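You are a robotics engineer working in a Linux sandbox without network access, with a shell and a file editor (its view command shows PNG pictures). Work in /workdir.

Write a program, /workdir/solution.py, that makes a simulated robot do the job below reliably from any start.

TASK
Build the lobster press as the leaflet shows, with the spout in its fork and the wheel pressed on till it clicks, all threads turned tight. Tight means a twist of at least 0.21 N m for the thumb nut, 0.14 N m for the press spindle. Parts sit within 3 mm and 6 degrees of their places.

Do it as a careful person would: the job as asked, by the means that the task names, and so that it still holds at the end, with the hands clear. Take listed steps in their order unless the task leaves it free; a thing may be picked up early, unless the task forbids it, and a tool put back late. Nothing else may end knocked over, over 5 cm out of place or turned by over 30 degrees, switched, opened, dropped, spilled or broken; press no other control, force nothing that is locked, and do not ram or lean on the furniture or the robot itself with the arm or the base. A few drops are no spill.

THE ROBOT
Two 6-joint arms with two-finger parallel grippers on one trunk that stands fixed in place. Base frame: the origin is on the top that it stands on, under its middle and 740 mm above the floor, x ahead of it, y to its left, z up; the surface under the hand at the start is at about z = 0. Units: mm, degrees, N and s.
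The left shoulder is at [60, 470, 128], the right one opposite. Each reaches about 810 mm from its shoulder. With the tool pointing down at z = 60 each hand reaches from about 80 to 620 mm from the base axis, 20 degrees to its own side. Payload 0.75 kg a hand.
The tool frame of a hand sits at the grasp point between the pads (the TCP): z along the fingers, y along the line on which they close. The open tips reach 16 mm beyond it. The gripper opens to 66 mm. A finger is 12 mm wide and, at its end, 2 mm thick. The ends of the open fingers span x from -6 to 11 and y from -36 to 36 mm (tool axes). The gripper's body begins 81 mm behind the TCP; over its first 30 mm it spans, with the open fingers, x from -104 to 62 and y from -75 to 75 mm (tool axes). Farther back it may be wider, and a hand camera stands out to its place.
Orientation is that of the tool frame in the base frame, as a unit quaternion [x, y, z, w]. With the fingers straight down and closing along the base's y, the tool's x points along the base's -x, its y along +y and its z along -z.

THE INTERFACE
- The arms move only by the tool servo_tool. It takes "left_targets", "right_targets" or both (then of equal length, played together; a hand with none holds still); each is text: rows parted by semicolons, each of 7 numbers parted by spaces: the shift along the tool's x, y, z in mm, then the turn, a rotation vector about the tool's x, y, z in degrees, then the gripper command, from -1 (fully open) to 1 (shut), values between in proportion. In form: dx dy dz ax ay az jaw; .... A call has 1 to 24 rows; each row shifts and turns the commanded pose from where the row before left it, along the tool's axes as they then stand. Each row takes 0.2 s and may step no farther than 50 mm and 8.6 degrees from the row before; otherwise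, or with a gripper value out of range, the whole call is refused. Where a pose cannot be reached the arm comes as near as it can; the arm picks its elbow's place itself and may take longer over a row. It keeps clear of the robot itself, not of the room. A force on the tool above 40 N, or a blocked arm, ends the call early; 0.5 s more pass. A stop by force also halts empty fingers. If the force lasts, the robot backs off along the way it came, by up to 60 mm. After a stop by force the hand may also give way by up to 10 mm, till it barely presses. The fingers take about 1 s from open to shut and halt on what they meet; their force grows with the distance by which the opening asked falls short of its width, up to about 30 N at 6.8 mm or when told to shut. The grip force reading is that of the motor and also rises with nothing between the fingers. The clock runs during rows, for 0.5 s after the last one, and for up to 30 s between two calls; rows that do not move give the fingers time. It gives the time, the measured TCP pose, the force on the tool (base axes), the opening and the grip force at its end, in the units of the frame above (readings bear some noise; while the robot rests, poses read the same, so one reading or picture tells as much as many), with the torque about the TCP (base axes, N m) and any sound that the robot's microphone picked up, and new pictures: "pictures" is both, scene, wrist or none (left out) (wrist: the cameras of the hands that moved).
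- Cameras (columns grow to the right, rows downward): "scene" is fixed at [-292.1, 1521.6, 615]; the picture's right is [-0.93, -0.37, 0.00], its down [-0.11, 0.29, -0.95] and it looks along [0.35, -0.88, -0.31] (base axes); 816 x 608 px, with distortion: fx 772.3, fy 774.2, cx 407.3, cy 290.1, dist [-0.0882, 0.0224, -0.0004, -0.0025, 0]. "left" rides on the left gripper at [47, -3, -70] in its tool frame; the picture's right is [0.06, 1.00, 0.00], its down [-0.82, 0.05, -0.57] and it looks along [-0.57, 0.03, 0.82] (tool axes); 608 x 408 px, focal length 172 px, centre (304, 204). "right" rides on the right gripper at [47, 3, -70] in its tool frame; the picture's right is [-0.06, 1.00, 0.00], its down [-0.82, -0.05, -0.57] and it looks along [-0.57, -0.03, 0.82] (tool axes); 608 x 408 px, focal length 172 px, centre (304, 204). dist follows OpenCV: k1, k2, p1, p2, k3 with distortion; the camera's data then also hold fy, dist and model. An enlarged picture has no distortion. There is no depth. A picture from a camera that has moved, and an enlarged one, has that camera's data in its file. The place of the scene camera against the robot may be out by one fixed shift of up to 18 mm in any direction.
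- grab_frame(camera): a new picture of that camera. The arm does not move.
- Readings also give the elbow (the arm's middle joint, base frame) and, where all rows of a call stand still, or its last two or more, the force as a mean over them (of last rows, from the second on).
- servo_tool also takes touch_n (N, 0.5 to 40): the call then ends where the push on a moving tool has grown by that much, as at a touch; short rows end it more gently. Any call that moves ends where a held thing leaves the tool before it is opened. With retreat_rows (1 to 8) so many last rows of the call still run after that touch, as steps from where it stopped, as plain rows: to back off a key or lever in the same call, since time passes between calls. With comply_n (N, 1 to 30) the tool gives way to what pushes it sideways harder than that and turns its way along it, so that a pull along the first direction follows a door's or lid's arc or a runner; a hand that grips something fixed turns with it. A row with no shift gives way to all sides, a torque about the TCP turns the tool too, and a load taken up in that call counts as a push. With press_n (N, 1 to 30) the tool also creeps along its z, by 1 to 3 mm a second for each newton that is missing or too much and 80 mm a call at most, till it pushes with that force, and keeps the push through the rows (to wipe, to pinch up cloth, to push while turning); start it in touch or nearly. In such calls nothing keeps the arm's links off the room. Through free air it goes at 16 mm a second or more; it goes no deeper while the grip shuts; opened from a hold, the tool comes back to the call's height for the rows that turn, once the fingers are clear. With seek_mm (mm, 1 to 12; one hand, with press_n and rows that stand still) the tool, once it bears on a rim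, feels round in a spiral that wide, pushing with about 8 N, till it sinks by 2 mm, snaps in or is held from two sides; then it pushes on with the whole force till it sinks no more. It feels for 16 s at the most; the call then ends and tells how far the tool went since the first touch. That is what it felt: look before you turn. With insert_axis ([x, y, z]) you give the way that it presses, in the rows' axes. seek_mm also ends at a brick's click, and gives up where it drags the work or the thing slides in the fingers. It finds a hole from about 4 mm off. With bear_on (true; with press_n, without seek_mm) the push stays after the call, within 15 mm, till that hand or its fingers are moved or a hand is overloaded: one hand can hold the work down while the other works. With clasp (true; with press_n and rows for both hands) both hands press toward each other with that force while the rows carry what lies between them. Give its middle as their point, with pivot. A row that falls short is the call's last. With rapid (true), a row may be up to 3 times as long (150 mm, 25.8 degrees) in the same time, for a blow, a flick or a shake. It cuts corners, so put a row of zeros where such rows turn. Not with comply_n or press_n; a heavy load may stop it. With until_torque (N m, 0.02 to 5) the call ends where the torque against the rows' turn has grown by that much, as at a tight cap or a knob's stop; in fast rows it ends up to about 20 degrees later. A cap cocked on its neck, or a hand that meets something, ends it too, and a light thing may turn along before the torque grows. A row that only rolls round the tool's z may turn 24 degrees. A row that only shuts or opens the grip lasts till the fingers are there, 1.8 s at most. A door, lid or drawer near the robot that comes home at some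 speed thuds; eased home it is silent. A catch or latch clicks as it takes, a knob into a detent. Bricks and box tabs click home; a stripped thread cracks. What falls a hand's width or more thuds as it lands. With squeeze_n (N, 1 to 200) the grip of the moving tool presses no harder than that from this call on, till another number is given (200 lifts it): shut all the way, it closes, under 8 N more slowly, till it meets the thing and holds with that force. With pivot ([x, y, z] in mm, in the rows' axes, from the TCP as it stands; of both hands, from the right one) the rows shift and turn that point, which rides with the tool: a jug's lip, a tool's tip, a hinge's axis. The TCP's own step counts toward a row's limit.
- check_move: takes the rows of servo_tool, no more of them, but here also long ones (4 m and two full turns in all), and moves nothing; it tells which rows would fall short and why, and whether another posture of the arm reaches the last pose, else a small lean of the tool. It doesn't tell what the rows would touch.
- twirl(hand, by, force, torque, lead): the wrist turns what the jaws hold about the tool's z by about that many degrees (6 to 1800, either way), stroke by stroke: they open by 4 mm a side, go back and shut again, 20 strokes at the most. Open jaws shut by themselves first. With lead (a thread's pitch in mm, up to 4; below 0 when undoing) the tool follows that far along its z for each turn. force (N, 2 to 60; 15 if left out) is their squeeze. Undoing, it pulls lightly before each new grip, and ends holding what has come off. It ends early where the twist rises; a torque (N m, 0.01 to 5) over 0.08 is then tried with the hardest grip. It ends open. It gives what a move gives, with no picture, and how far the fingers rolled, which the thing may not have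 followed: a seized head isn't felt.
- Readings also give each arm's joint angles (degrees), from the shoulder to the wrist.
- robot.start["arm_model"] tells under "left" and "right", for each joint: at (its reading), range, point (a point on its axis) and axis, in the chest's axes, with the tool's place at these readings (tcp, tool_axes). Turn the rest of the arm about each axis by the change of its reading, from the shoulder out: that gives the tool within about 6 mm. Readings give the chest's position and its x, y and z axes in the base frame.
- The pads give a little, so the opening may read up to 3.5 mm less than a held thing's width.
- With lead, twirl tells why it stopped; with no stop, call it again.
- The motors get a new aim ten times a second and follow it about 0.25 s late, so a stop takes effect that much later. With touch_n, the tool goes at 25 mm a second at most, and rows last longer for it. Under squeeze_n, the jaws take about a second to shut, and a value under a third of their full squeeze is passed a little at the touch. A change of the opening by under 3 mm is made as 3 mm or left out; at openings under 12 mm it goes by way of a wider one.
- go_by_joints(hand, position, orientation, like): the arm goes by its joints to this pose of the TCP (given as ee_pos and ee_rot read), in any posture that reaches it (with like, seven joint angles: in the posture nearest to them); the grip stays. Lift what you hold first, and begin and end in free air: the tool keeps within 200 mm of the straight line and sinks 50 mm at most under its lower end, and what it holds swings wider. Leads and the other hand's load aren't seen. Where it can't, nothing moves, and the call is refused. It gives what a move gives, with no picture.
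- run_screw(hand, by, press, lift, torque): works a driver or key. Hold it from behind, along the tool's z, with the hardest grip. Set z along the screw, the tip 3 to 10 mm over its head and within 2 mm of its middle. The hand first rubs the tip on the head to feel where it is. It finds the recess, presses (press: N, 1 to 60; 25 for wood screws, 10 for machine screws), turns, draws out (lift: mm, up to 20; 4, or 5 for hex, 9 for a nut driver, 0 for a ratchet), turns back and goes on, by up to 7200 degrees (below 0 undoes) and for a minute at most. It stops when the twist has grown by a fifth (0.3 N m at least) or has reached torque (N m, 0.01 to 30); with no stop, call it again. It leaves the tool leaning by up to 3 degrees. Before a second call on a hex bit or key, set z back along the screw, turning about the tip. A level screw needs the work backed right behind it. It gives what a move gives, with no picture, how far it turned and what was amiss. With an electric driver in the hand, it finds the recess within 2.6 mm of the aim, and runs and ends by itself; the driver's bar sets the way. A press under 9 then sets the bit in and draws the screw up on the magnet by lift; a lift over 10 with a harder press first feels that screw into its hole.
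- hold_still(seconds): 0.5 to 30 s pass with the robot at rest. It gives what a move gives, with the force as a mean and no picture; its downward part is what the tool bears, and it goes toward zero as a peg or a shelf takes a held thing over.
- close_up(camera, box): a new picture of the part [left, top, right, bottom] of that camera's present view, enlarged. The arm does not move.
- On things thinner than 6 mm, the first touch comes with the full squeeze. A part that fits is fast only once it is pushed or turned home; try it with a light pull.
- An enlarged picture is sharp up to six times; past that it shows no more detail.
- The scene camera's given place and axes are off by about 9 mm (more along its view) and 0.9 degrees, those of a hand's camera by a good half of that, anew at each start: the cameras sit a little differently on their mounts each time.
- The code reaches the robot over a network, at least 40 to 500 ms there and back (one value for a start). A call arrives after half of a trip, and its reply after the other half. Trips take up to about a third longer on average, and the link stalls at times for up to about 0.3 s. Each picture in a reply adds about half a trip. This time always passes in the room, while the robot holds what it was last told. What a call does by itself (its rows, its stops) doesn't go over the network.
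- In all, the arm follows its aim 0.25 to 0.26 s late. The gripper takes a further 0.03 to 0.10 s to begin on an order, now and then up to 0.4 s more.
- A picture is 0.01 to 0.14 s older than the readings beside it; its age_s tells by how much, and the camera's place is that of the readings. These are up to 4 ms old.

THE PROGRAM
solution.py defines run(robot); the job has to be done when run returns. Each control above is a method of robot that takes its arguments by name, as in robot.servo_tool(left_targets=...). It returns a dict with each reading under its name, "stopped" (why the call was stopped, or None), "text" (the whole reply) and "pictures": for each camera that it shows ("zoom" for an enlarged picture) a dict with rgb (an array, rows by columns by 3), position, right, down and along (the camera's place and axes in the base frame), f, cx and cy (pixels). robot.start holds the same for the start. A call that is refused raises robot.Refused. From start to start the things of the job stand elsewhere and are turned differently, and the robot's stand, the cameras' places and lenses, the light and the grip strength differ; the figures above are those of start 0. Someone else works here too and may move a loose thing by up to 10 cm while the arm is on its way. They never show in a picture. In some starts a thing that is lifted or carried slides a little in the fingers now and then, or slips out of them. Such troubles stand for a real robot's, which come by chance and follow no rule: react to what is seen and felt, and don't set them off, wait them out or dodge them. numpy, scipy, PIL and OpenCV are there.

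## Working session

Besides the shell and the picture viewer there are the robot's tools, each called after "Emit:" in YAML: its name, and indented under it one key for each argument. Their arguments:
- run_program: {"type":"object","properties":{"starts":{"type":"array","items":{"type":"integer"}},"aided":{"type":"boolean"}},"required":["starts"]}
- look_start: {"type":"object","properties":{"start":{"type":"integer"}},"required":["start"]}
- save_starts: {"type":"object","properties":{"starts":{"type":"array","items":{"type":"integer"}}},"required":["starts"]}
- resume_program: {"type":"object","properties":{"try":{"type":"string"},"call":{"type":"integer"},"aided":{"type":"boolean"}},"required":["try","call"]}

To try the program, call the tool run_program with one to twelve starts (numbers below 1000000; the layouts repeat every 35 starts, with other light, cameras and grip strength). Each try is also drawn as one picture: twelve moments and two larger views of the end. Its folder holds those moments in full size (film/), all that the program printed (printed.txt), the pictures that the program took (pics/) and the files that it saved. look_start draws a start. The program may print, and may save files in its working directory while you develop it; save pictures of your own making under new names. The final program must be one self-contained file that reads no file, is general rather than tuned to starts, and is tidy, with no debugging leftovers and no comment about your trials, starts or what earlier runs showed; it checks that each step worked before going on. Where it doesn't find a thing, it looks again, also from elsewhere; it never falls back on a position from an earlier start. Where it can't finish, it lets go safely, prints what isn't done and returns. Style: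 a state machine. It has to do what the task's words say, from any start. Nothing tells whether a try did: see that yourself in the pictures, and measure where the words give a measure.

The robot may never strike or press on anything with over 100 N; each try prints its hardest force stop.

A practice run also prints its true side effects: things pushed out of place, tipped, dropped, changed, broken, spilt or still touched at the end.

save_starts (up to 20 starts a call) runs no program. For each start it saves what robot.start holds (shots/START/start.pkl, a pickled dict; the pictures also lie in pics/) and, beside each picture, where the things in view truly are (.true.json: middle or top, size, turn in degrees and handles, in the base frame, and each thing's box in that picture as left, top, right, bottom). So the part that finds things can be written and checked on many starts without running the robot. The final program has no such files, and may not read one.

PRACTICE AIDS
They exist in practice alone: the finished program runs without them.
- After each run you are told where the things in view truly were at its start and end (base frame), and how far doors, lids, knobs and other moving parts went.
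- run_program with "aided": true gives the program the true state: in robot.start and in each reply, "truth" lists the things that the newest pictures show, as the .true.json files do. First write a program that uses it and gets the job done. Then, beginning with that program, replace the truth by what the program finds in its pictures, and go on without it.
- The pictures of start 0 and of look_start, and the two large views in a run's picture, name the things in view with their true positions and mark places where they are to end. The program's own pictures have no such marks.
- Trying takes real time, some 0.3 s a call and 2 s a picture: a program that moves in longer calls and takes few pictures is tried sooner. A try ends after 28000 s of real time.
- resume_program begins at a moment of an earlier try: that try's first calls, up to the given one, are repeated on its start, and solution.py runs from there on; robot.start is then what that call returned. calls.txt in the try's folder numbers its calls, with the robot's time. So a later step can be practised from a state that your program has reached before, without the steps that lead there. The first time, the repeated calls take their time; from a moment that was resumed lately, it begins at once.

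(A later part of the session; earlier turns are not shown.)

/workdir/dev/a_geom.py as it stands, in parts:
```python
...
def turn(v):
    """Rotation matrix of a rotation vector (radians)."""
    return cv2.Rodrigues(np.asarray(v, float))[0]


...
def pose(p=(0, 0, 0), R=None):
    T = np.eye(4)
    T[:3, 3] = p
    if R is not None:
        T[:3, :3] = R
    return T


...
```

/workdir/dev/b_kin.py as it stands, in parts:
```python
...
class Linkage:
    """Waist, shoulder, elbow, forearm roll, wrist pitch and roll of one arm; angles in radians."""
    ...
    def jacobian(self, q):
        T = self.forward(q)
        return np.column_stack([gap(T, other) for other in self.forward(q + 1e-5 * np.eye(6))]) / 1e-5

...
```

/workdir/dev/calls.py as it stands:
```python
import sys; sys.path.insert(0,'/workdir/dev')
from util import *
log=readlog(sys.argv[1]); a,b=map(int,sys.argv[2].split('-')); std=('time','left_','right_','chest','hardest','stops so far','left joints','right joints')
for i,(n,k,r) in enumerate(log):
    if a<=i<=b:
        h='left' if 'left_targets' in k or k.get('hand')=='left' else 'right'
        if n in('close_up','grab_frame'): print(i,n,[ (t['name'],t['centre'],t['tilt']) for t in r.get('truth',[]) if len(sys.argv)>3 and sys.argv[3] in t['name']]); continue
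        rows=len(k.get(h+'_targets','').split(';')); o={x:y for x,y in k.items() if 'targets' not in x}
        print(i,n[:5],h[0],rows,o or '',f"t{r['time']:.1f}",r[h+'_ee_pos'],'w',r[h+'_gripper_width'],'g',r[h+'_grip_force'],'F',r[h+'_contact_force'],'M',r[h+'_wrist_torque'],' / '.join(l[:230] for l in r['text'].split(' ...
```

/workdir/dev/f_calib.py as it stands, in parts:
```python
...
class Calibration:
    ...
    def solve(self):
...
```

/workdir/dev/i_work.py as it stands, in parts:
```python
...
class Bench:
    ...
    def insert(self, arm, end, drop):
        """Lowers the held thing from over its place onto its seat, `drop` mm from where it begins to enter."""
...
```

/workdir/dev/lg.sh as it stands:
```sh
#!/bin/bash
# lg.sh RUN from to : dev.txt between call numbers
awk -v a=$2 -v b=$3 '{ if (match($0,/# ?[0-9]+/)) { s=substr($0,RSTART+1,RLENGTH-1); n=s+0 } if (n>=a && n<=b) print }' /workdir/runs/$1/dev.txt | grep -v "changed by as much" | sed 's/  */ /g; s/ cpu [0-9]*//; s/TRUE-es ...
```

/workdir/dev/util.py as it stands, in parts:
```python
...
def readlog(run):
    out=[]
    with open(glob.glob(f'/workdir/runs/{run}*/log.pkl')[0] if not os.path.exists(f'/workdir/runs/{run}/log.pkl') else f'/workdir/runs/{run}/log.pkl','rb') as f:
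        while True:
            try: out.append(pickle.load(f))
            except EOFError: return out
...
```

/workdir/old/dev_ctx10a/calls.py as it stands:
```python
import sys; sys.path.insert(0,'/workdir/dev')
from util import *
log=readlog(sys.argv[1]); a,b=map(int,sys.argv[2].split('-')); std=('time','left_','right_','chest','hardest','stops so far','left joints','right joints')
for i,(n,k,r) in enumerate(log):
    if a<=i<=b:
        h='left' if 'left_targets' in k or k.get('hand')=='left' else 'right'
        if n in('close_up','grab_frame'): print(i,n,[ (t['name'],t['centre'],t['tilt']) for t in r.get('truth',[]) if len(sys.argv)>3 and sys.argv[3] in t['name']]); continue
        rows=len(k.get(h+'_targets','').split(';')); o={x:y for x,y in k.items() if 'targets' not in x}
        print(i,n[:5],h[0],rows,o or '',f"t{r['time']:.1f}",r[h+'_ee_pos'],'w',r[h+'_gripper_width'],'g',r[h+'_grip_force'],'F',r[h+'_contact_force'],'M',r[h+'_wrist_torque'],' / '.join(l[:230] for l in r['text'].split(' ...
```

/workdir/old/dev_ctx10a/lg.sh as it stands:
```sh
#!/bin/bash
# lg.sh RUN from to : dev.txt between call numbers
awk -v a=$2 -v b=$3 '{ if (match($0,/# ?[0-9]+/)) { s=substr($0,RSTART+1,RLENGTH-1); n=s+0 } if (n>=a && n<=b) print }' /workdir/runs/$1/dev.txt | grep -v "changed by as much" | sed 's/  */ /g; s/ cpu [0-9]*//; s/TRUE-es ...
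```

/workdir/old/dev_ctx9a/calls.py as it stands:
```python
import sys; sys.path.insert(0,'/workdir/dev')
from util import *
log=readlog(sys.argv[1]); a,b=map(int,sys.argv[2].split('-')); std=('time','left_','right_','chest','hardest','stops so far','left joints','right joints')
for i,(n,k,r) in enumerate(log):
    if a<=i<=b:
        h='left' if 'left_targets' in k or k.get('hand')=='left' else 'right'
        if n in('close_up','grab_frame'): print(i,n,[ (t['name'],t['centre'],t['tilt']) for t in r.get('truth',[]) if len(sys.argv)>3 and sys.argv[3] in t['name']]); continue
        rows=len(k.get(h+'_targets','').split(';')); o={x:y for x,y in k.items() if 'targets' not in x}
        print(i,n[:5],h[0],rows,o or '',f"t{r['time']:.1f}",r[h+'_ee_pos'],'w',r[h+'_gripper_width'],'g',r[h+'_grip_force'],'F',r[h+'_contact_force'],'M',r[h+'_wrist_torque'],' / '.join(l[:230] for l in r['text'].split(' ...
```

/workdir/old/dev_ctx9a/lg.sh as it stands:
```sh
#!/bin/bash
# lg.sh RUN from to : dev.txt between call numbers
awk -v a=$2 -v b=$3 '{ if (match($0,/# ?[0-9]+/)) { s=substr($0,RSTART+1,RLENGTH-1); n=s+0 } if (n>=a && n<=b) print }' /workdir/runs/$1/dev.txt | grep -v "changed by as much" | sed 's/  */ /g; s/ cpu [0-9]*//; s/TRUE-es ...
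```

```bash
cd /workdir; dev/lg.sh 039_start31 430 475 150; python3 dev/calls.py 039_start31 438-458 nut | cut -c1-150; cat dev/b_kin.py
```

```text
!! TROUBLE #458 tighten: the fingers missed the nut
RECOVER nut #458 t 940
 #465 follow_press share 0.81/711 T [-3.5 -1.7 0. ] tilt 0/0
CHOOSE nut #465 t 952
FIND nut #465 t 952
 #469 hunt nut 0.52 [408. 37. 184.] t1 | 0.28 [408. 45. 192.] t3 T [-2.9 -1.4 2.1] tilt 0/1
 #469 hunt nut 0.35 [408. 37. 182.] t98 | 0.29 [411. 37. 181.] t94 T [-2.9 -0.6 4. ] tilt 0/98
TIGHTEN nut #469 t 958
 #469 strokes left lean 15 span 132.0 turned 1980
438 servo l 1  t895.5 [402.0, 35.8, 192.8] w 39.7 g 0.1 F [4.3, -5.8, 2.8] M [0.05, -0.01, 0.04] 
439 servo l 1  t896.5 [402.5, 37.2, 196.7] w 39.7 g 0.1 F [-1.2, 1.4, -2.2] M [-0.05, -0.02, -0.01] 
440 servo l 1  t897.8 [402.8, 37.2, 196.9] w 27.0 g 32.7 F [3.4, -7.3, 3.7] M [0.12, 0.16, -0.01] 
441 servo l 18 {'until_torque': 0.13} t902.2 [406.3, 39.5, 199.2] w 27.0 g 33.0 F [-6.7, 7.1, -0.4] M [-0.06, -0.27, 0.04] 
442 servo l 1  t903.4 [407.2, 39.5, 199.4] w 40.2 g 0.1 F [-4.2, 4.9, -2.0] M [-0.03, -0.08, 0.05] 
443 servo l 18 {'until_torque': 0.2} t907.8 [404.1, 38.1, 194.3] w 40.2 g 0.1 F [-3.9, 5.3, -2.3] M [-0.07, -0.01, -0.03] 
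444 servo l 1  t908.9 [403.0, 36.7, 196.1] w 40.2 g 0.0 F [-3.7, 4.8, -2.9] M [-0.04, -0.09, 0.0] 
445 servo l 1  t910.3 [402.8, 37.2, 196.0] w 26.2 g 32.8 F [-0.4, 0.6, 4.3] M [0.1, 0.06, 0.02] 
446 servo l 18 {'until_torque': 0.13} t914.7 [406.2, 39.8, 198.4] w 25.9 g 33.0 F [-4.0, 2.8, -4.4] M [0.01, -0.11, 0.08] 
447 servo l 1  t915.9 [406.4, 39.3, 199.3] w 40.0 g 0.0 F [-4.4, 4.2, -1.6] M [-0.03, -0.06, 0.04] 
448 servo l 18 {'until_torque': 0.2} t920.3 [401.9, 37.7, 199.3] w 40.0 g 0.1 F [-3.4, 5.0, -2.3] M [-0.06, -0.06, -0.06] 
449 servo l 1  t921.3 [401.2, 35.5, 194.9] w 40.0 g 0.1 F [-4.1, 5.8, -3.0] M [-0.05, -0.05, 0.0] 
450 servo l 1  t922.3 [402.9, 36.7, 195.5] w 40.0 g 0.0 F [-2.7, 2.9, -1.7] M [-0.04, 0.01, -0.02] 
451 servo l 1  t923.7 [403.6, 37.5, 195.4] w 27.0 g 32.7 F [-2.5, 2.5, 2.2] M [-0.13, -0.02, 0.0] 
452 servo l 18 {'until_torque': 0.13} t930.1 [406.2, 39.1, 197.8] w 26.7 g 32.7 F [-6.9, 6.7, -1.8] M [-0.15, -0.18, 0.03] 
453 servo l 1  t931.4 [408.1, 38.6, 193.0] w 39.7 g 0.0 F [2.8, -2.9, 1.8] M [0.03, 0.06, -0.03] 
454 servo l 18 {'until_torque': 0.2} t935.8 [404.2, 37.1, 194.2] w 39.7 g 0.0 F [-3.5, 6.5, -2.3] M [-0.05, 0.02, -0.03] 
455 servo l 1  t936.8 [402.7, 36.5, 191.6] w 39.7 g 0.0 F [2.7, -6.0, 1.8] M [0.03, -0.03, 0.06] 
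456 servo l 1  t937.8 [403.5, 36.8, 190.0] w 39.7 g 0.0 F [5.5, -7.7, 2.4] M [0.04, 0.1, 0.0] 
457 servo l 1  t938.8 [402.5, 37.9, 201.2] w 39.7 g 0.1 F [-2.3, 2.3, -2.5] M [-0.03, -0.07, -0.03] 
458 servo l 1  t940.2 [402.2, 37.6, 205.3] w 19.7 g 32.7 F [2.2, -4.8, 8.2] M [0.17, 0.09, 0.04] 
from a_geom import *


# ------------------------------------------------------------------ kinematics

def spun(axis, a):
    """Rotation matrices about one of the three axes, for an array of angles in radians."""
    i, j = (axis + 1) % 3, (axis + 2) % 3
    R = np.zeros(np.shape(a) + (3, 3))
    R[..., axis, axis] = 1
    R[..., i, i] = R[..., j, j] = np.cos(a)
    R[..., j, i], R[..., i, j] = np.sin(a), -np.sin(a)
    return R


class Linkage:
    """Waist, shoulder, elbow, forearm roll, wrist pitch and roll of one arm; angles in radians."""

    JOINTS = [0, 1, 3, 4, 5, 6]
    WAIST = np.radians(77)

    def __init__(self, model, chest):
        points = np.array(model["point"])[self.JOINTS] + chest
        self.shoulder = points[1]
        mirror = np.sign(model["axis"][0][2])
        self.signs = np.array([mirror, 1, 1, mirror, 1, mirror])
        self.limits = np.sort(np.radians(model["range"])[self.JOINTS] * self.signs[:, None])
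        self.limits[0] = np.clip(self.limits[0], -self.WAIST, self.WAIST)
        self.upper, self.fore = np.linalg.norm(points[2] - points[1]), np.linalg.norm(points[4] - points[2])
        self.hand = np.linalg.norm(model["tcp"] + chest - points[4])
        self.first = self.angles(model["at"])
        rise = points[2] - points[1]
        self.bend = np.arctan2(rise @ level(np.degrees(self.first[0])), rise[2]) - self.first[1]

    def angles(self, reading):
        return np.radians(reading)[self.JOINTS] * self.signs

    def chain(self, q):
        """The elbow's place, the wrist's place and the tool's pose."""
        q = np.moveaxis(np.asarray(q, float), -1, 0)
        waist = spun(2, q[0])
        elbow = self.shoulder + self.upper * (waist @ spun(1, q[1] + self.bend))[..., 2]
        forearm = waist @ spun(1, q[1] + q[2])
        wrist = elbow + self.fore * forearm[..., 2]
        T = np.zeros(q.shape[1:] + (4, 4))
        T[..., :3, :3] = forearm @ spun(2, q[3]) @ spun(1, q[4]) @ spun(2, q[5])
        T[..., :3, 3], T[..., 3, 3] = wrist + self.hand * T[..., :3, 2], 1
        return elbow, wrist, T

    def forward(self, q):
        return self.chain(q)[2]

    def jacobian(self, q):
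        T = self.forward(q)
        return np.column_stack([gap(T, other) for other in self.forward(q + 1e-5 * np.eye(6))]) / 1e-5

    def solve(self, T):
        """The joint angles, elbow up, that come nearest to these tool poses."""
        w = T[..., :3, 3] - self.hand * T[..., :3, 2] - self.shoulder
        waist, far = np.arctan2(w[..., 1], w[..., 0]), np.linalg.norm(w, axis=-1)
        fold = np.arccos(np.clip((far ** 2 - self.upper ** 2 - self.fore ** 2) / (2 * self.upper * self.fore), -1, 1))
        upper = np.arccos(w[..., 2] / far) - np.arctan2(self.fore * np.sin(fold), self.upper + self.fore * np.cos(fold))
        R = np.swapaxes(spun(2, waist) @ spun(1, upper + fold), -1, -2) @ T[..., :3, :3]
        return np.stack([waist, upper - self.bend, fold + self.bend, np.arctan2(R[..., 1, 2], R[..., 0, 2]),
                         np.arccos(np.clip(R[..., 2, 2], -1, 1)), np.arctan2(R[..., 2, 1], -R[..., 2, 0])], -1)

    def strain(self, q):
        """A cost for postures near a joint's end, a straight elbow or a straight wrist; infinite beyond them."""
        room = np.degrees(np.minimum(q - self.limits[:, 0], self.limits[:, 1] - q))
        room[..., 2] = np.minimum(room[..., 2], 2.0 * (np.degrees(q[..., 2] - self.bend) - 8))
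        room[..., 3] = np.minimum(room[..., 3], 125 - np.degrees(np.abs(q[..., 3])))
        room[..., 4] = np.minimum(room[..., 4], np.degrees(q[..., 4]) - 8)
        cost = (np.maximum(1 - room / [12, 20, 50, 50, 25, 25], 0) ** 2).sum(-1)
        return np.where(room.min(-1) < 4, np.inf, cost)

    def burden(self, q, weight):
        """A cost for postures from which the shoulder can barely raise the arm and a load (N); infinite beyond."""
        elbow, wrist, tool = self.chain(q)
        out = spun(2, q[..., 0])[..., 0] / 1000
        levers = [((p - self.shoulder) * out).sum(-1) for p in (elbow, wrist, tool[..., :3, 3])]
        torque = 9.6 * levers[0] + 8.25 * levers[1] + (3.8 + weight) * levers[2]
        return np.where(torque > 11.4, np.inf, np.maximum((torque - 10.5) / 0.5, 0) ** 2)
```

```bash
cd /workdir; cat dev/util.py | head -40 | cut -c1-200; cat > dev/t_aim.py <<'EOF'
import sys,pickle; sys.path.insert(0,'/workdir/dev')
from util import *
from c_arm import *
def series(run):
    log=readlog(run); st=log[0][2]; out=[]
    L={h:Linkage(st['arm_model'][h],np.array(st['chest position'])) for h in('left','right')}
    P=lambda r,h:pose(r[h+'_ee_pos'],Rotation.from_quat(r[h+'_ee_rot']).as_matrix())
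    cmd={h:P(st,h) for h in L}; seg={h:0 for h in L}; prev={h:L[h].solve(cmd[h]) for h in L}
    for i,(n,k,r) in enumerate(log):
        if n!='servo_tool' or not isinstance(r,dict): continue
        h='left' if 'left_targets' in k else 'right'
        rows=np.array([[float(v) for v in s.split()] for s in k[h+'_targets'].split(';')])
        for w in rows: cmd[h]=cmd[h]@pose(w[:3],turn(np.radians(w[3:6])))
        T=P(r,h); q=L[h].solve(T)
        stop=bool(r['stopped']) or 'out of reach' in r['text'] or 'press_n' in k
        if stop: cmd[h]=T; seg[h]+=1
        J=L[h].jacobian(q); J[:3]/=1000
        W=np.r_[r[h+'_contact_force'],r[h+'_wrist_torque']]
        out.append(dict(i=i,h=h,seg=seg[h],stop=stop,q=q,e=L[h].solve(cmd[h])-q,tau=-J.T@W,moved=q-prev[h],still=not np.abs(rows[:,:6]).max()>1e-3,w=r[h+'_gripper_width'],g=r[h+'_grip_force'],n=len(rows),opt=[x for x in k if 'targets' not in x]))
        prev[h]=q
    return out
if __name__=='__main__':
    np.set_printoptions(precision=2,suppress=True,linewidth=200)
    for run in sys.argv[1:]:
        S=series(run)
        for h in('left','right'):
            s=[x for x in S if x['h']==h and x['seg']==0 and x['g']<5]
            e=np.degrees([x['e'] for x in s]); t=np.array([x['tau'] for x in s])
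            print(run,h,len(s),'last',s[-1]['i'])
            for j in range(6):
                A=np.c_[t[:,j],np.ones(len(s))]; c=np.linalg.lstsq(A,e[:,j],rcond=None)[0]
                print('  j',j,f'sd e {e[:,j].std():.2f} tau {t[:,j].std():.2f}  deg/Nm {c[0]:.2f} off {c[1]:.2f} resid {(e[:,j]-A@c).std():.3f}')
EOF
python3 dev/t_aim.py 039_start19 039_start31
```

```text
import json, glob, pickle, sys, os
sys.path.insert(0,'/workdir/dev')
from a_geom import *
np.set_printoptions(precision=2, suppress=True, linewidth=200)
def load(run,n,kind='*'):
    f=sorted(glob.glob(f'/workdir/runs/{run}/pics/{n:03d}_{kind}.png'))[0]; p=json.load(open(f[:-3]+'json')); p['rgb']=cv2.imread(f)[:,:,::-1]
    R=Rotation.from_matrix(np.column_stack([p['right'],p['down'],p['along']])).as_matrix()
    v=View(p,pose(p['position'],R)); v.n=n; return v
def draw(v,items,sc=1.0,img=None,col=(0,255,0),r=0.8):
    im=cv2.resize(v.rgb[:,:,::-1],None,fx=sc,fy=sc,interpolation=cv2.INTER_CUBIC).copy() if img is None else img
    for m,T in items:
        _,_,px,nr=v.outline(m,T,items)
        for p,n in zip(px,nr):
            t=np.array([-n[1],n[0]])*1.2; a=((p+.5)*sc-.5+t)*16; b=((p+.5)*sc-.5-t)*16
            cv2.line(im,tuple(int(x) for x in a),tuple(int(x) for x in b),col,1,cv2.LINE_AA,4)
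    return im
def grid(ims,cols,out):
    h=max(i.shape[0] for i in ims); w=max(i.shape[1] for i in ims)
    ims=[np.pad(i,((0,h-i.shape[0]),(0,w-i.shape[1]),(0,0))) for i in ims]
    while len(ims)%cols: ims.append(ims[0]*0)
    cv2.imwrite(out,np.vstack([np.hstack(ims[k:k+cols]) for k in range(0,len(ims),cols)]))
def label(im,t): cv2.putText(im,str(t),(3,16),0,0.55,(0,255,255),2); return im
def truth(start): return json.load(open(f'/workdir/shots/{start%35}/pics/000_scene.true.json'))['things']
from c_arm import *
CAM=pickle.load(open('/workdir/dev/cam.pkl','rb'))
def mount(v,h,w=66.):
    keep=v.camera; v.camera=CAM[h]; m=finger_edges(w); g=np.arange(-18,18.1,2.); sh=np.array([(a,b,c) for a in g for b in g for c in g])
    T=pose(sh[sweep(v,m,np.eye(4),sh,2).argmax()])
    f=refine([v],m,T,belief(6,.5),expected=np.eye(4)); v.camera=keep
    return inverse(f.T)@CAM[h],f
def runviews(run):
    """hand views with nominal camera, tool reading, true mount"""
    log=pickle.load(open(f'/workdir/runs/{run}/log.pkl','rb')); M={h:mount(load(run,0,h),h)[0] for h in CAM}
    files=[os.path.basename(f) for f in sorted(glob.glob(f'/workdir/runs/{run}/pics/*.png'))]; files=[f for f in files if not f.startswith('000')]
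    out=[]; last=log[0][2]; i=0
    for n,k,r in log[1:]:
        if 'left_ee_pos' in r: last=r
        if r['pictures']:
            f=files[i]; i+=1; h=k.get('camera')
            if h in CAM:
039_start19 left 19 last 56
  j 0 sd e 0.27 tau 0.21  deg/Nm -0.29 off -0.28 resid 0.265
  j 1 sd e 0.49 tau 0.30  deg/Nm 0.13 off -0.03 resid 0.487
  j 2 sd e 0.37 tau 1.02  deg/Nm 0.18 off -0.16 resid 0.317
  j 3 sd e 0.35 tau 0.09  deg/Nm -0.33 off 0.44 resid 0.352
  j 4 sd e 0.34 tau 0.66  deg/Nm 0.02 off -0.10 resid 0.343
  j 5 sd e 0.32 tau 0.02  deg/Nm 4.88 off -0.23 resid 0.302
039_start19 right 19 last 171
  j 0 sd e 0.23 tau 0.39  deg/Nm -0.00 off 0.05 resid 0.235
  j 1 sd e 0.65 tau 0.54  deg/Nm -0.18 off -0.13 resid 0.641
  j 2 sd e 0.65 tau 1.23  deg/Nm 0.36 off -0.22 resid 0.483
  j 3 sd e 0.37 tau 0.17  deg/Nm -0.63 off -0.14 resid 0.358
  j 4 sd e 0.38 tau 0.80  deg/Nm -0.00 off -0.02 resid 0.381
  j 5 sd e 0.28 tau 0.03  deg/Nm 3.09 off -0.17 resid 0.265
039_start31 left 19 last 56
  j 0 sd e 0.43 tau 0.16  deg/Nm 0.77 off -0.20 resid 0.410
  j 1 sd e 0.63 tau 0.30  deg/Nm -0.36 off -0.02 resid 0.616
  j 2 sd e 0.59 tau 0.92  deg/Nm 0.54 off -0.44 resid 0.327
  j 3 sd e 0.53 tau 0.11  deg/Nm -1.94 off 0.57 resid 0.491
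  j 4 sd e 0.33 tau 0.60  deg/Nm -0.25 off 0.25 resid 0.298
  j 5 sd e 0.53 tau 0.02  deg/Nm -4.16 off -0.41 resid 0.518
039_start31 right 19 last 157
  j 0 sd e 0.36 tau 0.24  deg/Nm 0.19 off -0.08 resid 0.352
  j 1 sd e 0.65 tau 0.54  deg/Nm 0.04 off -0.29 resid 0.652
  j 2 sd e 0.59 tau 1.08  deg/Nm 0.31 off 0.08 resid 0.488
  j 3 sd e 0.43 tau 0.16  deg/Nm -0.50 off -0.18 resid 0.423
  j 4 sd e 0.42 tau 0.73  deg/Nm -0.09 off -0.26 resid 0.411
  j 5 sd e 0.36 tau 0.03  deg/Nm 2.07 off 0.02 resid 0.350
```

```bash
cd /workdir; dev/lg.sh 039_start7 318 334 150; python3 dev/calls.py 039_start7 321-332 nut | cut -c1-150; echo; dev/lg.sh 039_start30 470 490 150;  python3 dev/calls.py 039_start30 476-489 nut | cut -c1-150; grep -n "NUT\b" dev/h_grip.py dev/d_parts.py | cut -c1-200
```

```text
 # 318 STOP stopped in row 3 (right hand): it sank and bears again, or is held from two sides; the commanded pose is now t
 #321 lower left -0.2 [-0.0 -0.4 -0.2 0.5 -0.2 -0.4] F [1.2 2.7 3.6] w 37.6
 #322 in hand w 37.6 share 0.87/165 moved [-0.1 0.2 0.2 -0.1 -0.6 -0.1] T [-1.3 -0.8 1.2] tilt 1/1
FASTEN yoke #322 t 464
CHECK yoke #325 t 468
 #326 register share 0.74/244 [-1. -0.2 -0.7]
 #326 seated True share 0.82/286 grade 0.67 [-1.0 0.5 -1.2 0.6 -0.0 0.2] T [-2.3 -0.1 0. ] tilt 0/0
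CHOOSE nut #326 t 468
 route 3.6 right open 40.0 direct lean 10->10
 route 3.5 right open 40.0 direct lean 10->10
TAKE nut #326 t 468
 #328 recheck share 0.71/100 grade 0.63 T [ -2.3 -15. 1.7] tilt 0/0
!! TROUBLE #332 take: the fingers missed the nut
RECOVER nut #332 t 477
321 servo r 1  t464.1 [273.4, 41.4, 176.2] w 37.6 g 32.9 F [1.2, 2.7, 3.6] M [-0.2, 0.25, 0.03] 
322 close_up [('thumb nut', [308.0, -158.0, 18.0], 0), ('thumb nut', [246.0, -167.0, 18.0], 0)]
323 servo r 1  t465.7 [273.6, 41.3, 176.2] w 56.6 g 0.0 F [0.9, 0.8, 0.6] M [-0.04, 0.07, -0.01] 
324 servo r 5  t467.3 [255.0, 26.3, 237.8] w 56.6 g 0.1 F [0.9, 2.3, -1.7] M [0.14, 0.0, 0.02] 
325 servo r 1  t468.3 [255.3, 26.2, 242.8] w 65.7 g 0.0 F [2.1, 6.6, 2.2] M [-0.13, 0.03, -0.03] 
326 close_up [('thumb nut', [308.0, -158.0, 18.0], 0), ('thumb nut', [246.0, -167.0, 18.0], 0)]
327 servo r 10  t471.7 [321.6, -159.3, 93.2] w 65.7 g 0.1 F [0.0, 0.8, 1.8] M [-0.08, 0.05, 0.02] 
328 close_up [('thumb nut', [308.0, -174.0, 18.0], 0), ('thumb nut', [246.0, -167.0, 18.0], 0)]
329 servo r 1  t473.2 [321.3, -159.3, 91.8] w 39.9 g 0.1 F [-0.4, -0.9, 0.8] M [-0.02, 0.03, 0.0] 
330 servo r 2  t474.2 [314.3, -159.7, 53.2] w 39.9 g 0.1 F [0.2, 0.1, 2.1] M [-0.01, 0.06, 0.0] 
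331 servo r 4 {'touch_n': 10.0} t476.0 [310.4, -160.1, 21.5] w 39.9 g 0.0 F [1.4, -0.9, 1.8] M [-0.07, 0.04, 0.05] 
332 servo r 1  t477.2 [309.7, -159.7, 21.2] w 0.0 g 25.4 F [-0.2, -0.1, 1.4] M [-0.11, 0.05, 0.05] 

CHOOSE nut #475 t 758
 route 2.9 left open 40.0 direct lean 10->10
TAKE nut #475 t 758
 #478 recheck share 0.55/96 grade 0.40 T [8.7 0.2 0.9] tilt 0/0
!! TROUBLE #489 take: the fingers missed the nut
RECOVER nut #489 t 777
476 servo r 13  t761.5 [349.8, -448.4, 280.0] w 65.9 g 0.1 F [3.5, 0.4, 1.4] M [-0.04, -0.13, -0.02] 
477 servo l 14  t765.0 [384.6, -14.1, 84.3] w 65.9 g 0.2 F [1.2, -1.4, 2.0] M [0.02, 0.09, -0.02] 
478 close_up [('thumb nut', [189.0, 21.0, 185.0], 0), ('thumb nut', [397.0, -22.0, 14.0], 0)]
479 servo l 1  t766.4 [384.9, -13.9, 82.6] w 40.0 g 0.2 F [1.3, -1.1, 0.7] M [0.03, -0.02, 0.02] 
480 servo l 2  t767.4 [389.0, -21.0, 48.8] w 40.0 g 0.1 F [0.5, -0.2, 1.5] M [0.09, -0.02, 0.0] 
481 servo l 1  t768.2 [389.0, -21.0, 45.9] w 40.0 g 0.0 F [3.7, -5.8, -0.8] M [0.07, 0.05, 0.02] 
482 servo l 1  t769.0 [388.9, -20.1, 46.0] w 40.0 g 0.1 F [4.5, -4.9, -1.4] M [-0.1, -0.01, -0.01] 
483 servo l 1  t769.8 [388.0, -18.7, 48.9] w 40.0 g 0.0 F [4.7, -6.5, -0.5] M [0.0, 0.01, -0.03] 
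484 servo l 4 {'touch_n': 10.0} t772.1 [392.1, -21.7, 23.2] w 40.0 g 0.0 F [-1.1, 0.4, 0.6] M [0.11, 0.04, -0.02] 
485 servo l 1 {'touch_n': 10.0} t773.2 [395.0, -24.7, 20.7] w 40.0 g 0.1 F [-0.6, 0.4, 0.9] M [-0.01, 0.06, 0.01] 
486 servo l 1  t774.0 [392.0, -21.2, 17.5] w 40.0 g 0.0 F [4.1, -6.0, -0.2] M [-0.04, 0.03, -0.03] 
487 servo l 1  t774.7 [390.9, -22.8, 18.8] w 40.0 g 0.2 F [-2.4, 4.2, -0.2] M [-0.05, 0.0, -0.01] 
488 servo l 1  t775.5 [391.4, -23.4, 20.7] w 40.0 g 0.0 F [-3.4, 4.0, 0.1] M [-0.08, 0.0, -0.02] 
489 servo l 1  t776.9 [391.8, -23.4, 20.7] w 0.0 g 26.5 F [-2.6, 3.2, 1.1] M [-0.01, 0.08, 0.03] 
dev/h_grip.py:87:    NUT: nut_grips(),
dev/d_parts.py:177:YOKE, NUT, SPINDLE, WHEEL = yoke_kind(), nut_kind(), spindle_kind(), wheel_kind()
dev/d_parts.py:180:STANDING = (*STACKED, COLUMN, NUT)
```

```bash
cd /workdir; cat dev/fits.py | head -30 | cut -c1-200; python3 dev/fits.py 039_start7 2 0.9 328; cp v/a.png v/a1.png; python3 dev/fits.py 039_start30 2 0.9 478; cp v/a.png v/a2.png; python3 dev/fits.py 039_start24 2 0.9 518; cp v/a.png v/a3.png; python3 -c "
import cv2,numpy as np
ims=[cv2.imread(f'/workdir/v/a{i}.png') for i in (1,2,3)]
ims=[i[:,:i.shape[1]//2] for i in ims]
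h=max(i.shape[0] for i in ims); cv2.imwrite('/workdir/v/a.png',np.hstack([np.pad(i,((0,h-i.shape[0]),(0,0),(0,0))) for i in ims]))"; dev/lg.sh 039_start24 495 518 170; sed -n 1,200p dev/h_grip.py | head -110
```

```text
import sys,glob; sys.path.insert(0,'/workdir/dev')
from util import *
run,cols,sc=sys.argv[1],int(sys.argv[2]),float(sys.argv[3]); sel=sys.argv[4:]
F=sorted(glob.glob(f'/workdir/runs/{run}/fit/*.jpg')); n=lambda f:int(os.path.basename(f)[:3])
F=[f for f in F if not sel or str(n(f)) in sel or any('-' in s and int(s.split('-')[0])<=n(f)<=int(s.split('-')[1]) for s in sel)]
grid([cv2.resize(cv2.imread(f),None,fx=sc,fy=sc,interpolation=cv2.INTER_AREA if sc<1 else cv2.INTER_CUBIC) for f in F],cols,'/workdir/v/a.png')
 #501 nip 0.34 turned 2212 left 0.0
CHECK nut #505 t 960
CHOOSE nut #505 t 960
 route 7.9 left open 40.0 direct lean 20->75
TAKE nut #505 t 960
 #507 recheck share 0.70/84 grade 0.55 T [-3.5 1.5 -0. ] tilt 90/89
 #518 in hand w 25.8 share 0.45/41 moved [0.0 0.0 0.0 0.0 0.0 0.0] T [ 2.8 4.8 -15.9] tilt 126/88
CARRY nut #518 t 979
from g_find import *


# ------------------------------------------------------------------ choosing grips

PINCH = np.array([3.0, 0.0, 10.0])
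BACK_OFF = 70.0


def headroom(kind):
    """How high over its place a thing is brought; the heavy yoke leaves the arm little reach to spare."""
    return 16.0 if kind is YOKE else 40.0


def pinching(point, R):
    """The tool's pose with these axes that pinches at a point."""
    return pose(point - R @ PINCH, R)


class Grips:
    """Ways to hold a kind of thing across one width: tool poses in its frame, and how little each is liked."""

    def __init__(self, options, width, opening, turns):
        self.poses, self.costs = (np.array(column) for column in zip(*options))
        self.width, self.opening = width, opening
        self.turns = np.array([upright((0, 0, 0), yaw) for yaw in turns])

    def fits(self, width):
        """Tells whether fingers that are shut to this width have the thing, and nothing else, between them."""
        return max(self.width - 4.2, 0.8) < width < self.width + 1.2

    def cramped(self):
        """The same grips for a tight place: with the fingers less open, and also less deep."""
        options = [(backed(T, back), cost + 2.5 + back / 2) for T, cost in zip(self.poses, self.costs)
                   for back in (0, 2.5)]
        return Grips(options, self.width, self.width + 8, [heading(T[:3, 0]) for T in self.turns])


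def rim_grips(radius, height, leans, places, turns):
    options = [(pinching(radius * level(a) + height * UP, facing(a + side, lean)), (lean / 25) ** 2)
               for a in places for side in (-90, 90) for lean in leans]
    return Grips(options, 3.6, 24.0, turns)


def pot_grips(height, leans):
    return rim_grips(44.5, height, leans, [a for a in range(0, 360, 15) if abs(a - 90) > 25], (0,))


def basket_grips(height, leans):
    return rim_grips(40, height, leans, (0,), range(0, 360, 15))


def round_grips(width, height, leans, turns=range(0, 360, 15), yaws=(0,), gape=17):
    """Grips across a round body; the leans map to their costs."""
    options = [(pinching(height * UP, facing(yaw, lean)), leans[lean] + (wrap(2 * yaw) / 120) ** 2)
               for lean in leans for yaw in yaws]
    return Grips(options, width, width + gape, turns)


def column_grips():
    """Grips from which the camera sees the column's foot are liked best."""
    seeing = [(85, 35), (85, 45), (70, 40), (70, 50), (70, 58), (55, 65)]
    blind = [(100, lean) for lean in (55, 70, -55, -70)]
    options = [(pinching(h * UP, facing(0, lean)), 3.0 * ((h, lean) in blind)) for h, lean in seeing + blind]
    return Grips(options, 20.0, 37.0, range(0, 360, 15))


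def nut_grips():
    """From above, higher up beside a tray's wall, or from the side for a nut that has fallen over."""
    costs = {(9, 0): 0, (9, 10): 2, (9, 20): 5, (11, 30): 9, (11, 42): 11, (12, 0): 1, (12, 10): 3, (17, 0): 6,
             (9, 60): 8, (9, 75): 7, (9, 90): 7}
    options = [(pinching(height * UP, facing(0, side * lean)) @ pose((2.5, 0, 0)), cost)
               for (height, lean), cost in costs.items() for side in {1, -1 if lean else 1}]
    return Grips(options, 27.2, 40.0, range(0, 360, 15))


def leaning(most, step, scale):
    return {lean: (lean / scale) ** 2 for lean in range(-most, most + 1, step)}


GRIPS = {
    POT: pot_grips(42, range(-24, 25, 12)),
    BASKET: basket_grips(75, range(-24, 25, 12)),
    PLUNGER: round_grips(22, 26, leaning(30, 10, 25)),
    COLUMN: column_grips(),
    YOKE: round_grips(39.6, 11, {**leaning(40, 10, 35), 30: 1.7, 40: 2.5}, (0, 180), range(-36, 37, 12)),
    NUT: nut_grips(),
    SPINDLE: round_grips(29.5, 55.5, leaning(110, 10, 90)),
    WHEEL: round_grips(23.6, 25, leaning(20, 10, 15), range(0, 360, 30)),
}
SPARE_GRIPS = {kind: [grips.cramped()] for kind, grips in GRIPS.items()}
SPARE_GRIPS[POT].append(pot_grips(50, (-52, -40, 40, 52)))
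SPARE_GRIPS[BASKET].append(basket_grips(74, (-52, -40, 40, 52)))
SPARE_GRIPS[PLUNGER].append(round_grips(22, 33, dict.fromkeys((-75, -60, -45, 45, 60, 75), 4.0)))
SPARE_GRIPS[YOKE].append(round_grips(39.6, 14, dict.fromkeys(range(-35, 36, 5), 2.0), (0, 180), (-43, 43)))
SPARE_GRIPS[SPINDLE] += [round_grips(width, height, dict.fromkeys((-100, -90, 90, 100), cost), gape=12)
                         for width, height, cost in ((10.5, 28, 3.0), (8, 75, 4.0), (10.5, 12, 5.0))]


class Plan:
    """Which arm takes a thing by which grip (the tool's pose in its frame), and at which pose it is to end."""

    def __init__(self, cost, arm, grips, grip, end):
        self.cost, self.arm, self.grips, self.grip, self.end, self.direct = cost, arm, grips, grip, end, True


def effort(room, arm, grips, poses, thing, rise):
    """The cost of coming to these tool poses along the fingers, gripping, and going so far up with the thing."""
    flat = poses.reshape(-1, 4, 4)
    joints = arm.linkage.solve(np.array([flat, backed(flat, BACK_OFF / 2), backed(flat, BACK_OFF), lifted(flat, rise)]))
```

View /workdir/v/a.png

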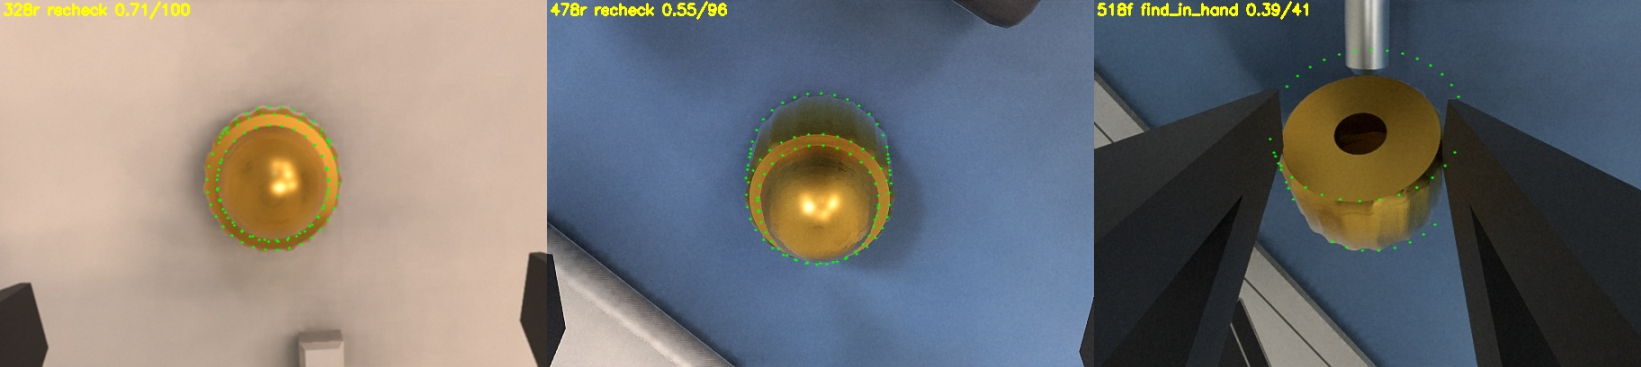

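```bash
cd /workdir; dev/lg.sh 039_start30 455 512 150 | grep -v "hunt nut 0.0" | head -30; python3 dev/calls.py 039_start30 490-500 nut | cut -c1-150;  python3 dev/calls.py 039_start24 506-518 nut | cut -c1-150
```

```text
CHECK nut #457 t 727
CHOOSE nut #457 t 727
 route 5.4 right open 40.0 via [390. -20.] lean 0->0
TAKE nut #457 t 727
 #460 recheck share 0.90/96 grade 0.62 T [5.3 0.5 2.1] tilt 0/0
 #466 in hand w 27.0 share 0.79/84 moved [-1.3 -0.3 -0.5 0.0 -0.1 -0.0] T [4.6 0. 1.6] tilt 0/0
SET_DOWN nut #466 t 744
 #468 in hand w 27.0 share 0.82/84 moved [-0.1 0.0 -0.2 -0.1 -0.1 -0.0] T [6.3 0.4 3.3] tilt 1/1
CHOOSE nut #475 t 758
 route 2.9 left open 40.0 direct lean 10->10
TAKE nut #475 t 758
 #478 recheck share 0.55/96 grade 0.40 T [8.7 0.2 0.9] tilt 0/0
!! TROUBLE #489 take: the fingers missed the nut
RECOVER nut #489 t 777
 #495 follow_press share 0.87/764 T [6.1 0.4 0. ] tilt 0/0
CHOOSE nut #495 t 786
FIND nut #495 t 786
 #498 hunt nut 0.62 [473. -10. 15.] t3 | 0.42 [461. -17. 34.] t1 T [ 7.3 0.1 -1.3] tilt 0/3
 #498 hunt nut 0.36 [472. -9. 16.] t90 | 0.30 [464. -13. 18.] t89 T [ 8.1 -0.8 -1.8] tilt 0/90
 #502 hunt nut 0.40 [473. -8. 9.] t1 | 0.00 [506. -57. 16.] t1 T [ 6.9 -1.8 4.8] tilt 0/1
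 #502 hunt nut 0.19 [470. -9. 7.] t90 | 0.19 [473. -10. 10.] t90 T [10.5 -1.2 6.9] tilt 0/90
CHOOSE nut #502 t 801
 route 5.5 left open 40.0 direct lean 20->20
TAKE nut #502 t 801
 #505 recheck share 0.97/97 grade 0.87 T [6.6 1.6 3.1] tilt 0/0
490 servo l 1  t778.1 [392.0, -23.2, 20.6] w 15.9 g 0.1 F [-2.0, 1.7, -0.2] M [0.0, 0.06, -0.02] 
491 servo l 5 {'touch_n': 20.0} t781.5 [384.4, -16.4, 71.2] w 15.9 g 0.0 F [0.1, -0.8, -1.7] M [-0.08, -0.04, 0.01] 
492 servo l 1 {'touch_n': 20.0} t782.3 [384.4, -16.4, 75.6] w 15.9 g 0.0 F [1.6, -2.1, -1.5] M [-0.07, -0.01, 0.0] 
493 servo l 1  t783.7 [384.9, -16.2, 78.7] w 65.9 g 0.1 F [2.2, -2.9, -0.5] M [0.1, 0.05, -0.02] 
494 servo l 10  t786.4 [226.8, 130.3, 369.7] w 65.9 g 0.1 F [1.2, -3.2, 2.9] M [0.1, 0.01, 0.02] 
495 close_up [('thumb nut', [189.0, 21.0, 185.0], 0), ('thumb nut', [480.0, -10.0, 14.0], 0)]
496 servo l 10  t789.6 [352.6, 444.7, 277.5] w 65.9 g 0.1 F [3.4, -0.6, 1.2] M [-0.04, -0.07, -0.03] 
497 servo r 11  t792.5 [365.5, -58.6, 264.0] w 65.9 g 0.1 F [-2.5, -4.1, -1.3] M [-0.09, 0.12, 0.03] 
498 close_up [('thumb nut', [189.0, 21.0, 185.0], 0), ('thumb nut', [480.0, -10.0, 14.0], 0)]
499 servo r 7  t797.4 [445.7, -13.3, 194.7] w 65.9 g 0.2 F [-3.4, -5.3, -1.7] M [0.08, -0.01, 0.03] 
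500 close_up [('thumb nut', [189.0, 21.0, 185.0], 0), ('thumb nut', [480.0, -10.0, 14.0], 0)]
506 servo l 10  t963.4 [476.2, 14.4, 81.0] w 66.0 g 0.0 F [-4.9, 4.3, 0.6] M [0.11, 0.04, 0.01] 
507 close_up [('thumb nut', [160.0, 38.0, 185.0], 0), ('thumb nut', [481.0, -9.0, 13.0], 90)]
508 servo l 1  t965.5 [477.3, 13.3, 81.3] w 40.0 g 0.1 F [-0.6, 0.8, 1.1] M [0.09, 0.03, 0.0] 
509 servo l 2  t966.7 [477.2, 3.4, 45.9] w 40.0 g 0.0 F [0.9, -0.5, 1.5] M [0.04, 0.06, -0.02] 
510 servo l 4 {'touch_n': 10.0} t969.2 [481.9, -6.9, 18.5] w 39.8 g 0.0 F [2.5, -2.4, 1.3] M [-0.01, -0.06, -0.01] stopped in row 4 (left hand): the f
511 servo l 1  t970.5 [481.1, -6.2, 18.3] w 39.4 g 0.1 F [8.6, -7.9, 2.2] M [-0.01, 0.03, 0.0] 
512 servo l 1  t971.5 [480.3, -5.8, 18.4] w 39.8 g 0.2 F [-4.0, 5.9, 1.1] M [-0.06, -0.09, 0.01] 
513 servo l 1  t972.5 [480.3, -5.6, 18.4] w 40.0 g 0.2 F [1.3, 2.2, 8.4] M [0.1, 0.12, -0.03] 
514 servo l 1  t973.7 [478.8, -6.6, 17.3] w 25.9 g 33.0 F [1.2, 0.3, 5.5] M [0.03, 0.01, -0.01] 
515 servo l 3 {'touch_n': 16.0} t976.2 [476.3, -6.2, 34.0] w 25.9 g 32.7 F [1.9, -3.2, -1.8] M [-0.04, 0.02, 0.04] 
516 servo l 1 {'touch_n': 16.0} t977.4 [476.9, -5.2, 36.3] w 25.8 g 33.3 F [0.4, -0.6, -2.5] M [-0.02, -0.07, 0.03] 
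517 servo l 2 {'touch_n': 16.0} t978.7 [476.2, -5.7, 43.3] w 25.8 g 33.1 F [-0.3, -0.1, -2.5] M [-0.07, -0.04, -0.01] 
518 close_up [('thumb nut', [160.0, 38.0, 185.0], 0), ('thumb nut', [483.0, -6.0, 22.0], 126)]
```

```bash
cd /workdir; dev/lg.sh 039_start23 505 740 160 | grep -v "hunt spindle 0.[01]" | head -70; python3 dev/calls.py 039_start23 512-523 spindle | cut -c1-170
```

```text
 #505 nip 0.39 turned 2218 left 0.0
CHECK nut #509 t 1016
CHOOSE spindle #509 t 1016
 route 8.8 right open 22.5 via [362. 12.] lean 30->15
TAKE spindle #509 t 1016
 #512 recheck share 0.45/118 grade 0.32 T [-246.6 -208.9 1.6] tilt 90/95
CHOOSE spindle #512 t 1024
 route 17.4 right open 22.5 via [402. -28.] lean 45->10
TAKE spindle #512 t 1024
 #514 recheck share 0.54/105 grade 0.45 T [-247.5 -213.3 3.2] tilt 90/97
 #516 recheck share 0.58/109 grade 0.49 T [-246.5 -222.7 2.2] tilt 90/97
!! TROUBLE #522 take: the fingers missed the spindle
RECOVER spindle #522 t 1040
CHOOSE spindle #525 t 1046
FIND spindle #525 t 1046
 #529 hunt spindle 0.22 [ 448. -126. 43.] t2 | 0.12 [385. 47. 45.] t3 T [-161.1 -171.1 -24.3] tilt 90/2
 #533 hunt spindle 0.24 [ 494. -161. 9.] t93 | 0.23 [ 494. -150. 9.] t92 T [-207. -135.8 9.6] tilt 90/93
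 #535 hunt spindle 0.20 [ 771. -100. 44.] t2 | 0.01 [526. 11. 45.] t4 T [-484.2 -197.5 -25.3] tilt 90/2
 #535 hunt spindle 0.45 [ 785. -116. 20.] t90 | 0.37 [ 785. -134. 21.] t91 T [-497.9 -180.8 -0.5] tilt 90/90
 #539 hunt spindle 0.25 [ 797. -128. 20.] t90 | 0.25 [826. -71. 15.] t90 T [-510.2 -168.9 -0.8] tilt 90/90
 #543 hunt spindle 
 #543 hunt spindle 0.23 [ 807. -158. 16.] t93 | 0.23 [ 802. -150. 19.] t95 T [-520.4 -139.2 3.1] tilt 90/93
 #551 hunt spindle 0.23 [244. -43. 61.] t2 | 0.22 [241. -39. 44.] t2 T [ 43.4 -253.8 -42.3] tilt 90/2
 #551 hunt spindle 0.29 [243. -29. 24.] t89 | 0.27 [304. 5. 20.] t92 T [ 43.7 -267.7 -4.7] tilt 90/89
 #555 hunt spindle 0.22 [210. 3. 48.] t2 | 0.20 [280. 1. 53.] t2 T [ 76.7 -299.7 -28.6] tilt 90/2
 #555 hunt spindle 0.25 [283. 2. 30.] t87 | 0.21 [259. -15. 19.] t92 T [ 3.8 -299.2 -11.1] tilt 90/87
 #560 hunt spindle 0.20 [277. 25. 42.] t2 | 0.19 [309. 43. 45.] t4 T [ 10.2 -322.3 -23.1] tilt 90/2
 #560 hunt spindle 0.33 [320. 28. 22.] t85 | 0.25 [295. 9. 22.] t97 T [ -32.7 -325.1 -3.3] tilt 90/85
CHOOSE spindle #560 t 1131
 route 5.1 right open 20 direct lean 45->90
TAKE spindle #560 t 1131
 ! recheck the spindle is not where it was
!! TROUBLE #563 take: the spindle is not where it was
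RECOVER spindle #563 t 1142
 #565 follow_press share 0.86/635 T [ 1.6 -0.3 0. ] tilt 0/0
CHOOSE spindle #565 t 1146
FIND spindle #565 t 1146
 #568 hunt spindle 0.35 [320. 28. 24.] t88 | 0.32 [319. 31. 38.] t89 T [ -32.7 -325.1 -4.7] tilt 90/88
 #572 hunt spindle 0.23 [309. 53. 45.] t3 | 0.20 [298. 35. 45.] t4 T [ -22.4 -350.3 -25.9] tilt 90/3
 #572 hunt spindle 0.35 [326. 32. 22.] t94 | 0.28 [301. 14. 25.] t92 T [ -38.6 -328.7 -2.9] tilt 90/94
CHOOSE spindle #572 t 1162
 route 6.5 right open 22.5 via [370. -40.] lean 60->10
TAKE spindle #572 t 1162
 ! recheck the spindle is not where it was
!! TROUBLE #575 take: the spindle is not where it was
RECOVER spindle #575 t 1173
 #577 follow_press share 0.88/631 T [ 1.6 -0.3 0. ] tilt 0/0
CHOOSE spindle #577 t 1177
FIND spindle #577 t 1177
 #580 hunt spindle 0.30 [300. 12. 20.] t91 | 0.23 [325. 31. 21.] t91 T [ -13.1 -309.4 -0.9] tilt 90/91
 #584 hunt spindle 0.30 [283. 27. 19.] t92 | 0.27 [319. 28. 24.] t86 T [ 3.6 -324.2 0.4] tilt 90/92
 #588 hunt spindle 0.29 [320. 28. 24.] t91 | 0.27 [301. 12. 20.] t89 T [ -33.4 -324.9 -4.7] tilt 90/91
 #593 hunt spindle 0.24 [244. -43. 62.] t2 | 0.21 [240. -39. 44.] t3 T [ 42.9 -253.5 -42.7] tilt 90/2
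 #593 hunt spindle 0.28 [303. 4. 21.] t91 | 0.27 [247. -34. 42.] t89 T [ -16.4 -301.1 -1.9] tilt 90/91
 #597 hunt spindle 0.21 [208. 6. 66.] t3 | 0.16 [281. 7. 65.] t4 T [ 79. -302.5 -47. ] tilt 90/3
 #597 hunt spindle 0.29 [275. -8. 34.] t94 | 0.23 [266. -5. 40.] t94 T [ 11.8 -289.4 -15.4] tilt 90/94
 #602 hunt spindle 0.25 [320. 56. 42.] t3 | 0.18 [314. 34. 44.] t2 T [ -32.8 -352.7 -23. ] tilt 90/3
 #602 hunt spindle 0.38 [362. 70. 18.] t92 | 0.32 [323. 29. 21.] t89 T [ -74.8 -367.1 1.4] tilt 90/92
CHOOSE spindle #602 t 1240
 route 11.1 right open 37.5 direct lean 31->100
TAKE spindle #602 t 1240
 #605 recheck share 0.36/112 grade 0.31 T [ -74.2 -362.9 1.5] tilt 90/92
!! TROUBLE #615 take: the fingers missed the spindle
RECOVER spindle #615 t 1266
 #621 follow_press share 0.88/635 T [ 1.6 -0.3 0. ] tilt 0/0
CHOOSE spindle #621 t 1276
FIND spindle #621 t 1276
 #624 hunt spindle 0.31 [321. 28. 24.] t89 | 0.30 [252. -14. 19.] t94 T [ -34. -325.1 -4.9] tilt 90/89
 #628 hunt spindle 0.32 [321. 28. 22.] t92 | 0.29 [301. 14. 26.] t90 T [ -33.9 -325. -3.4] tilt 90/92
 #636 hunt spindle 0.22 [381. 240. 60.] t4 | 0.22 [390. 245. 45.] t4 T [ -94.5 -536.7 -41.3] tilt 90/4
512 close_up [('press spindle', [287.0, -297.0, 19.0], 90)]
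513 servo r 5  t1028.9 [479.4, -121.5, 79.0] w 66.0 g 0.0 F [0.6, 0.9, 0.6] M [-0.02, -0.01, -0.07] 
514 close_up [('press spindle', [287.0, -297.0, 19.0], 90)]
515 servo r 1  t1030.6 [475.7, -113.8, 75.2] w 66.0 g 0.1 F [-1.9, -3.1, 0.8] M [0.02, -0.04, 0.09] 
516 close_up [('press spindle', [287.0, -297.0, 19.0], 90)]
517 servo r 1  t1032.9 [476.3, -113.6, 75.6] w 22.3 g 0.0 F [-1.4, -2.7, -0.7] M [0.07, 0.01, 0.1] 
518 servo r 2  t1034.2 [502.2, -103.3, 48.8] w 22.3 g 0.0 F [-3.3, -2.0, 1.1] M [-0.07, 0.03, -0.09] 
519 servo r 4 {'touch_n': 10.0} t1036.3 [525.7, -101.8, 27.7] w 22.3 g 0.0 F [-2.5, -2.8, 2.6] M [-0.06, 0.05, -0.08] 
520 servo r 1  t1037.4 [524.6, -102.7, 24.9] w 22.3 g 0.2 F [2.8, 4.3, -0.8] M [-0.09, 0.0, -0.12] 
521 servo r 1  t1038.4 [525.4, -104.9, 24.9] w 22.3 g 0.0 F [2.0, 2.7, -1.0] M [0.07, 0.04, 0.06] 
522 servo r 1  t1039.8 [525.0, -105.5, 24.7] w 0.0 g 24.1 F [0.8, 1.1, -1.7] M [0.02, -0.01, 0.06] 
523 servo r 1  t1041.0 [525.1, -105.6, 24.9] w 16.1 g 0.0 F [1.2, 1.0, -1.0] M [0.09, -0.01, 0.04] 
```

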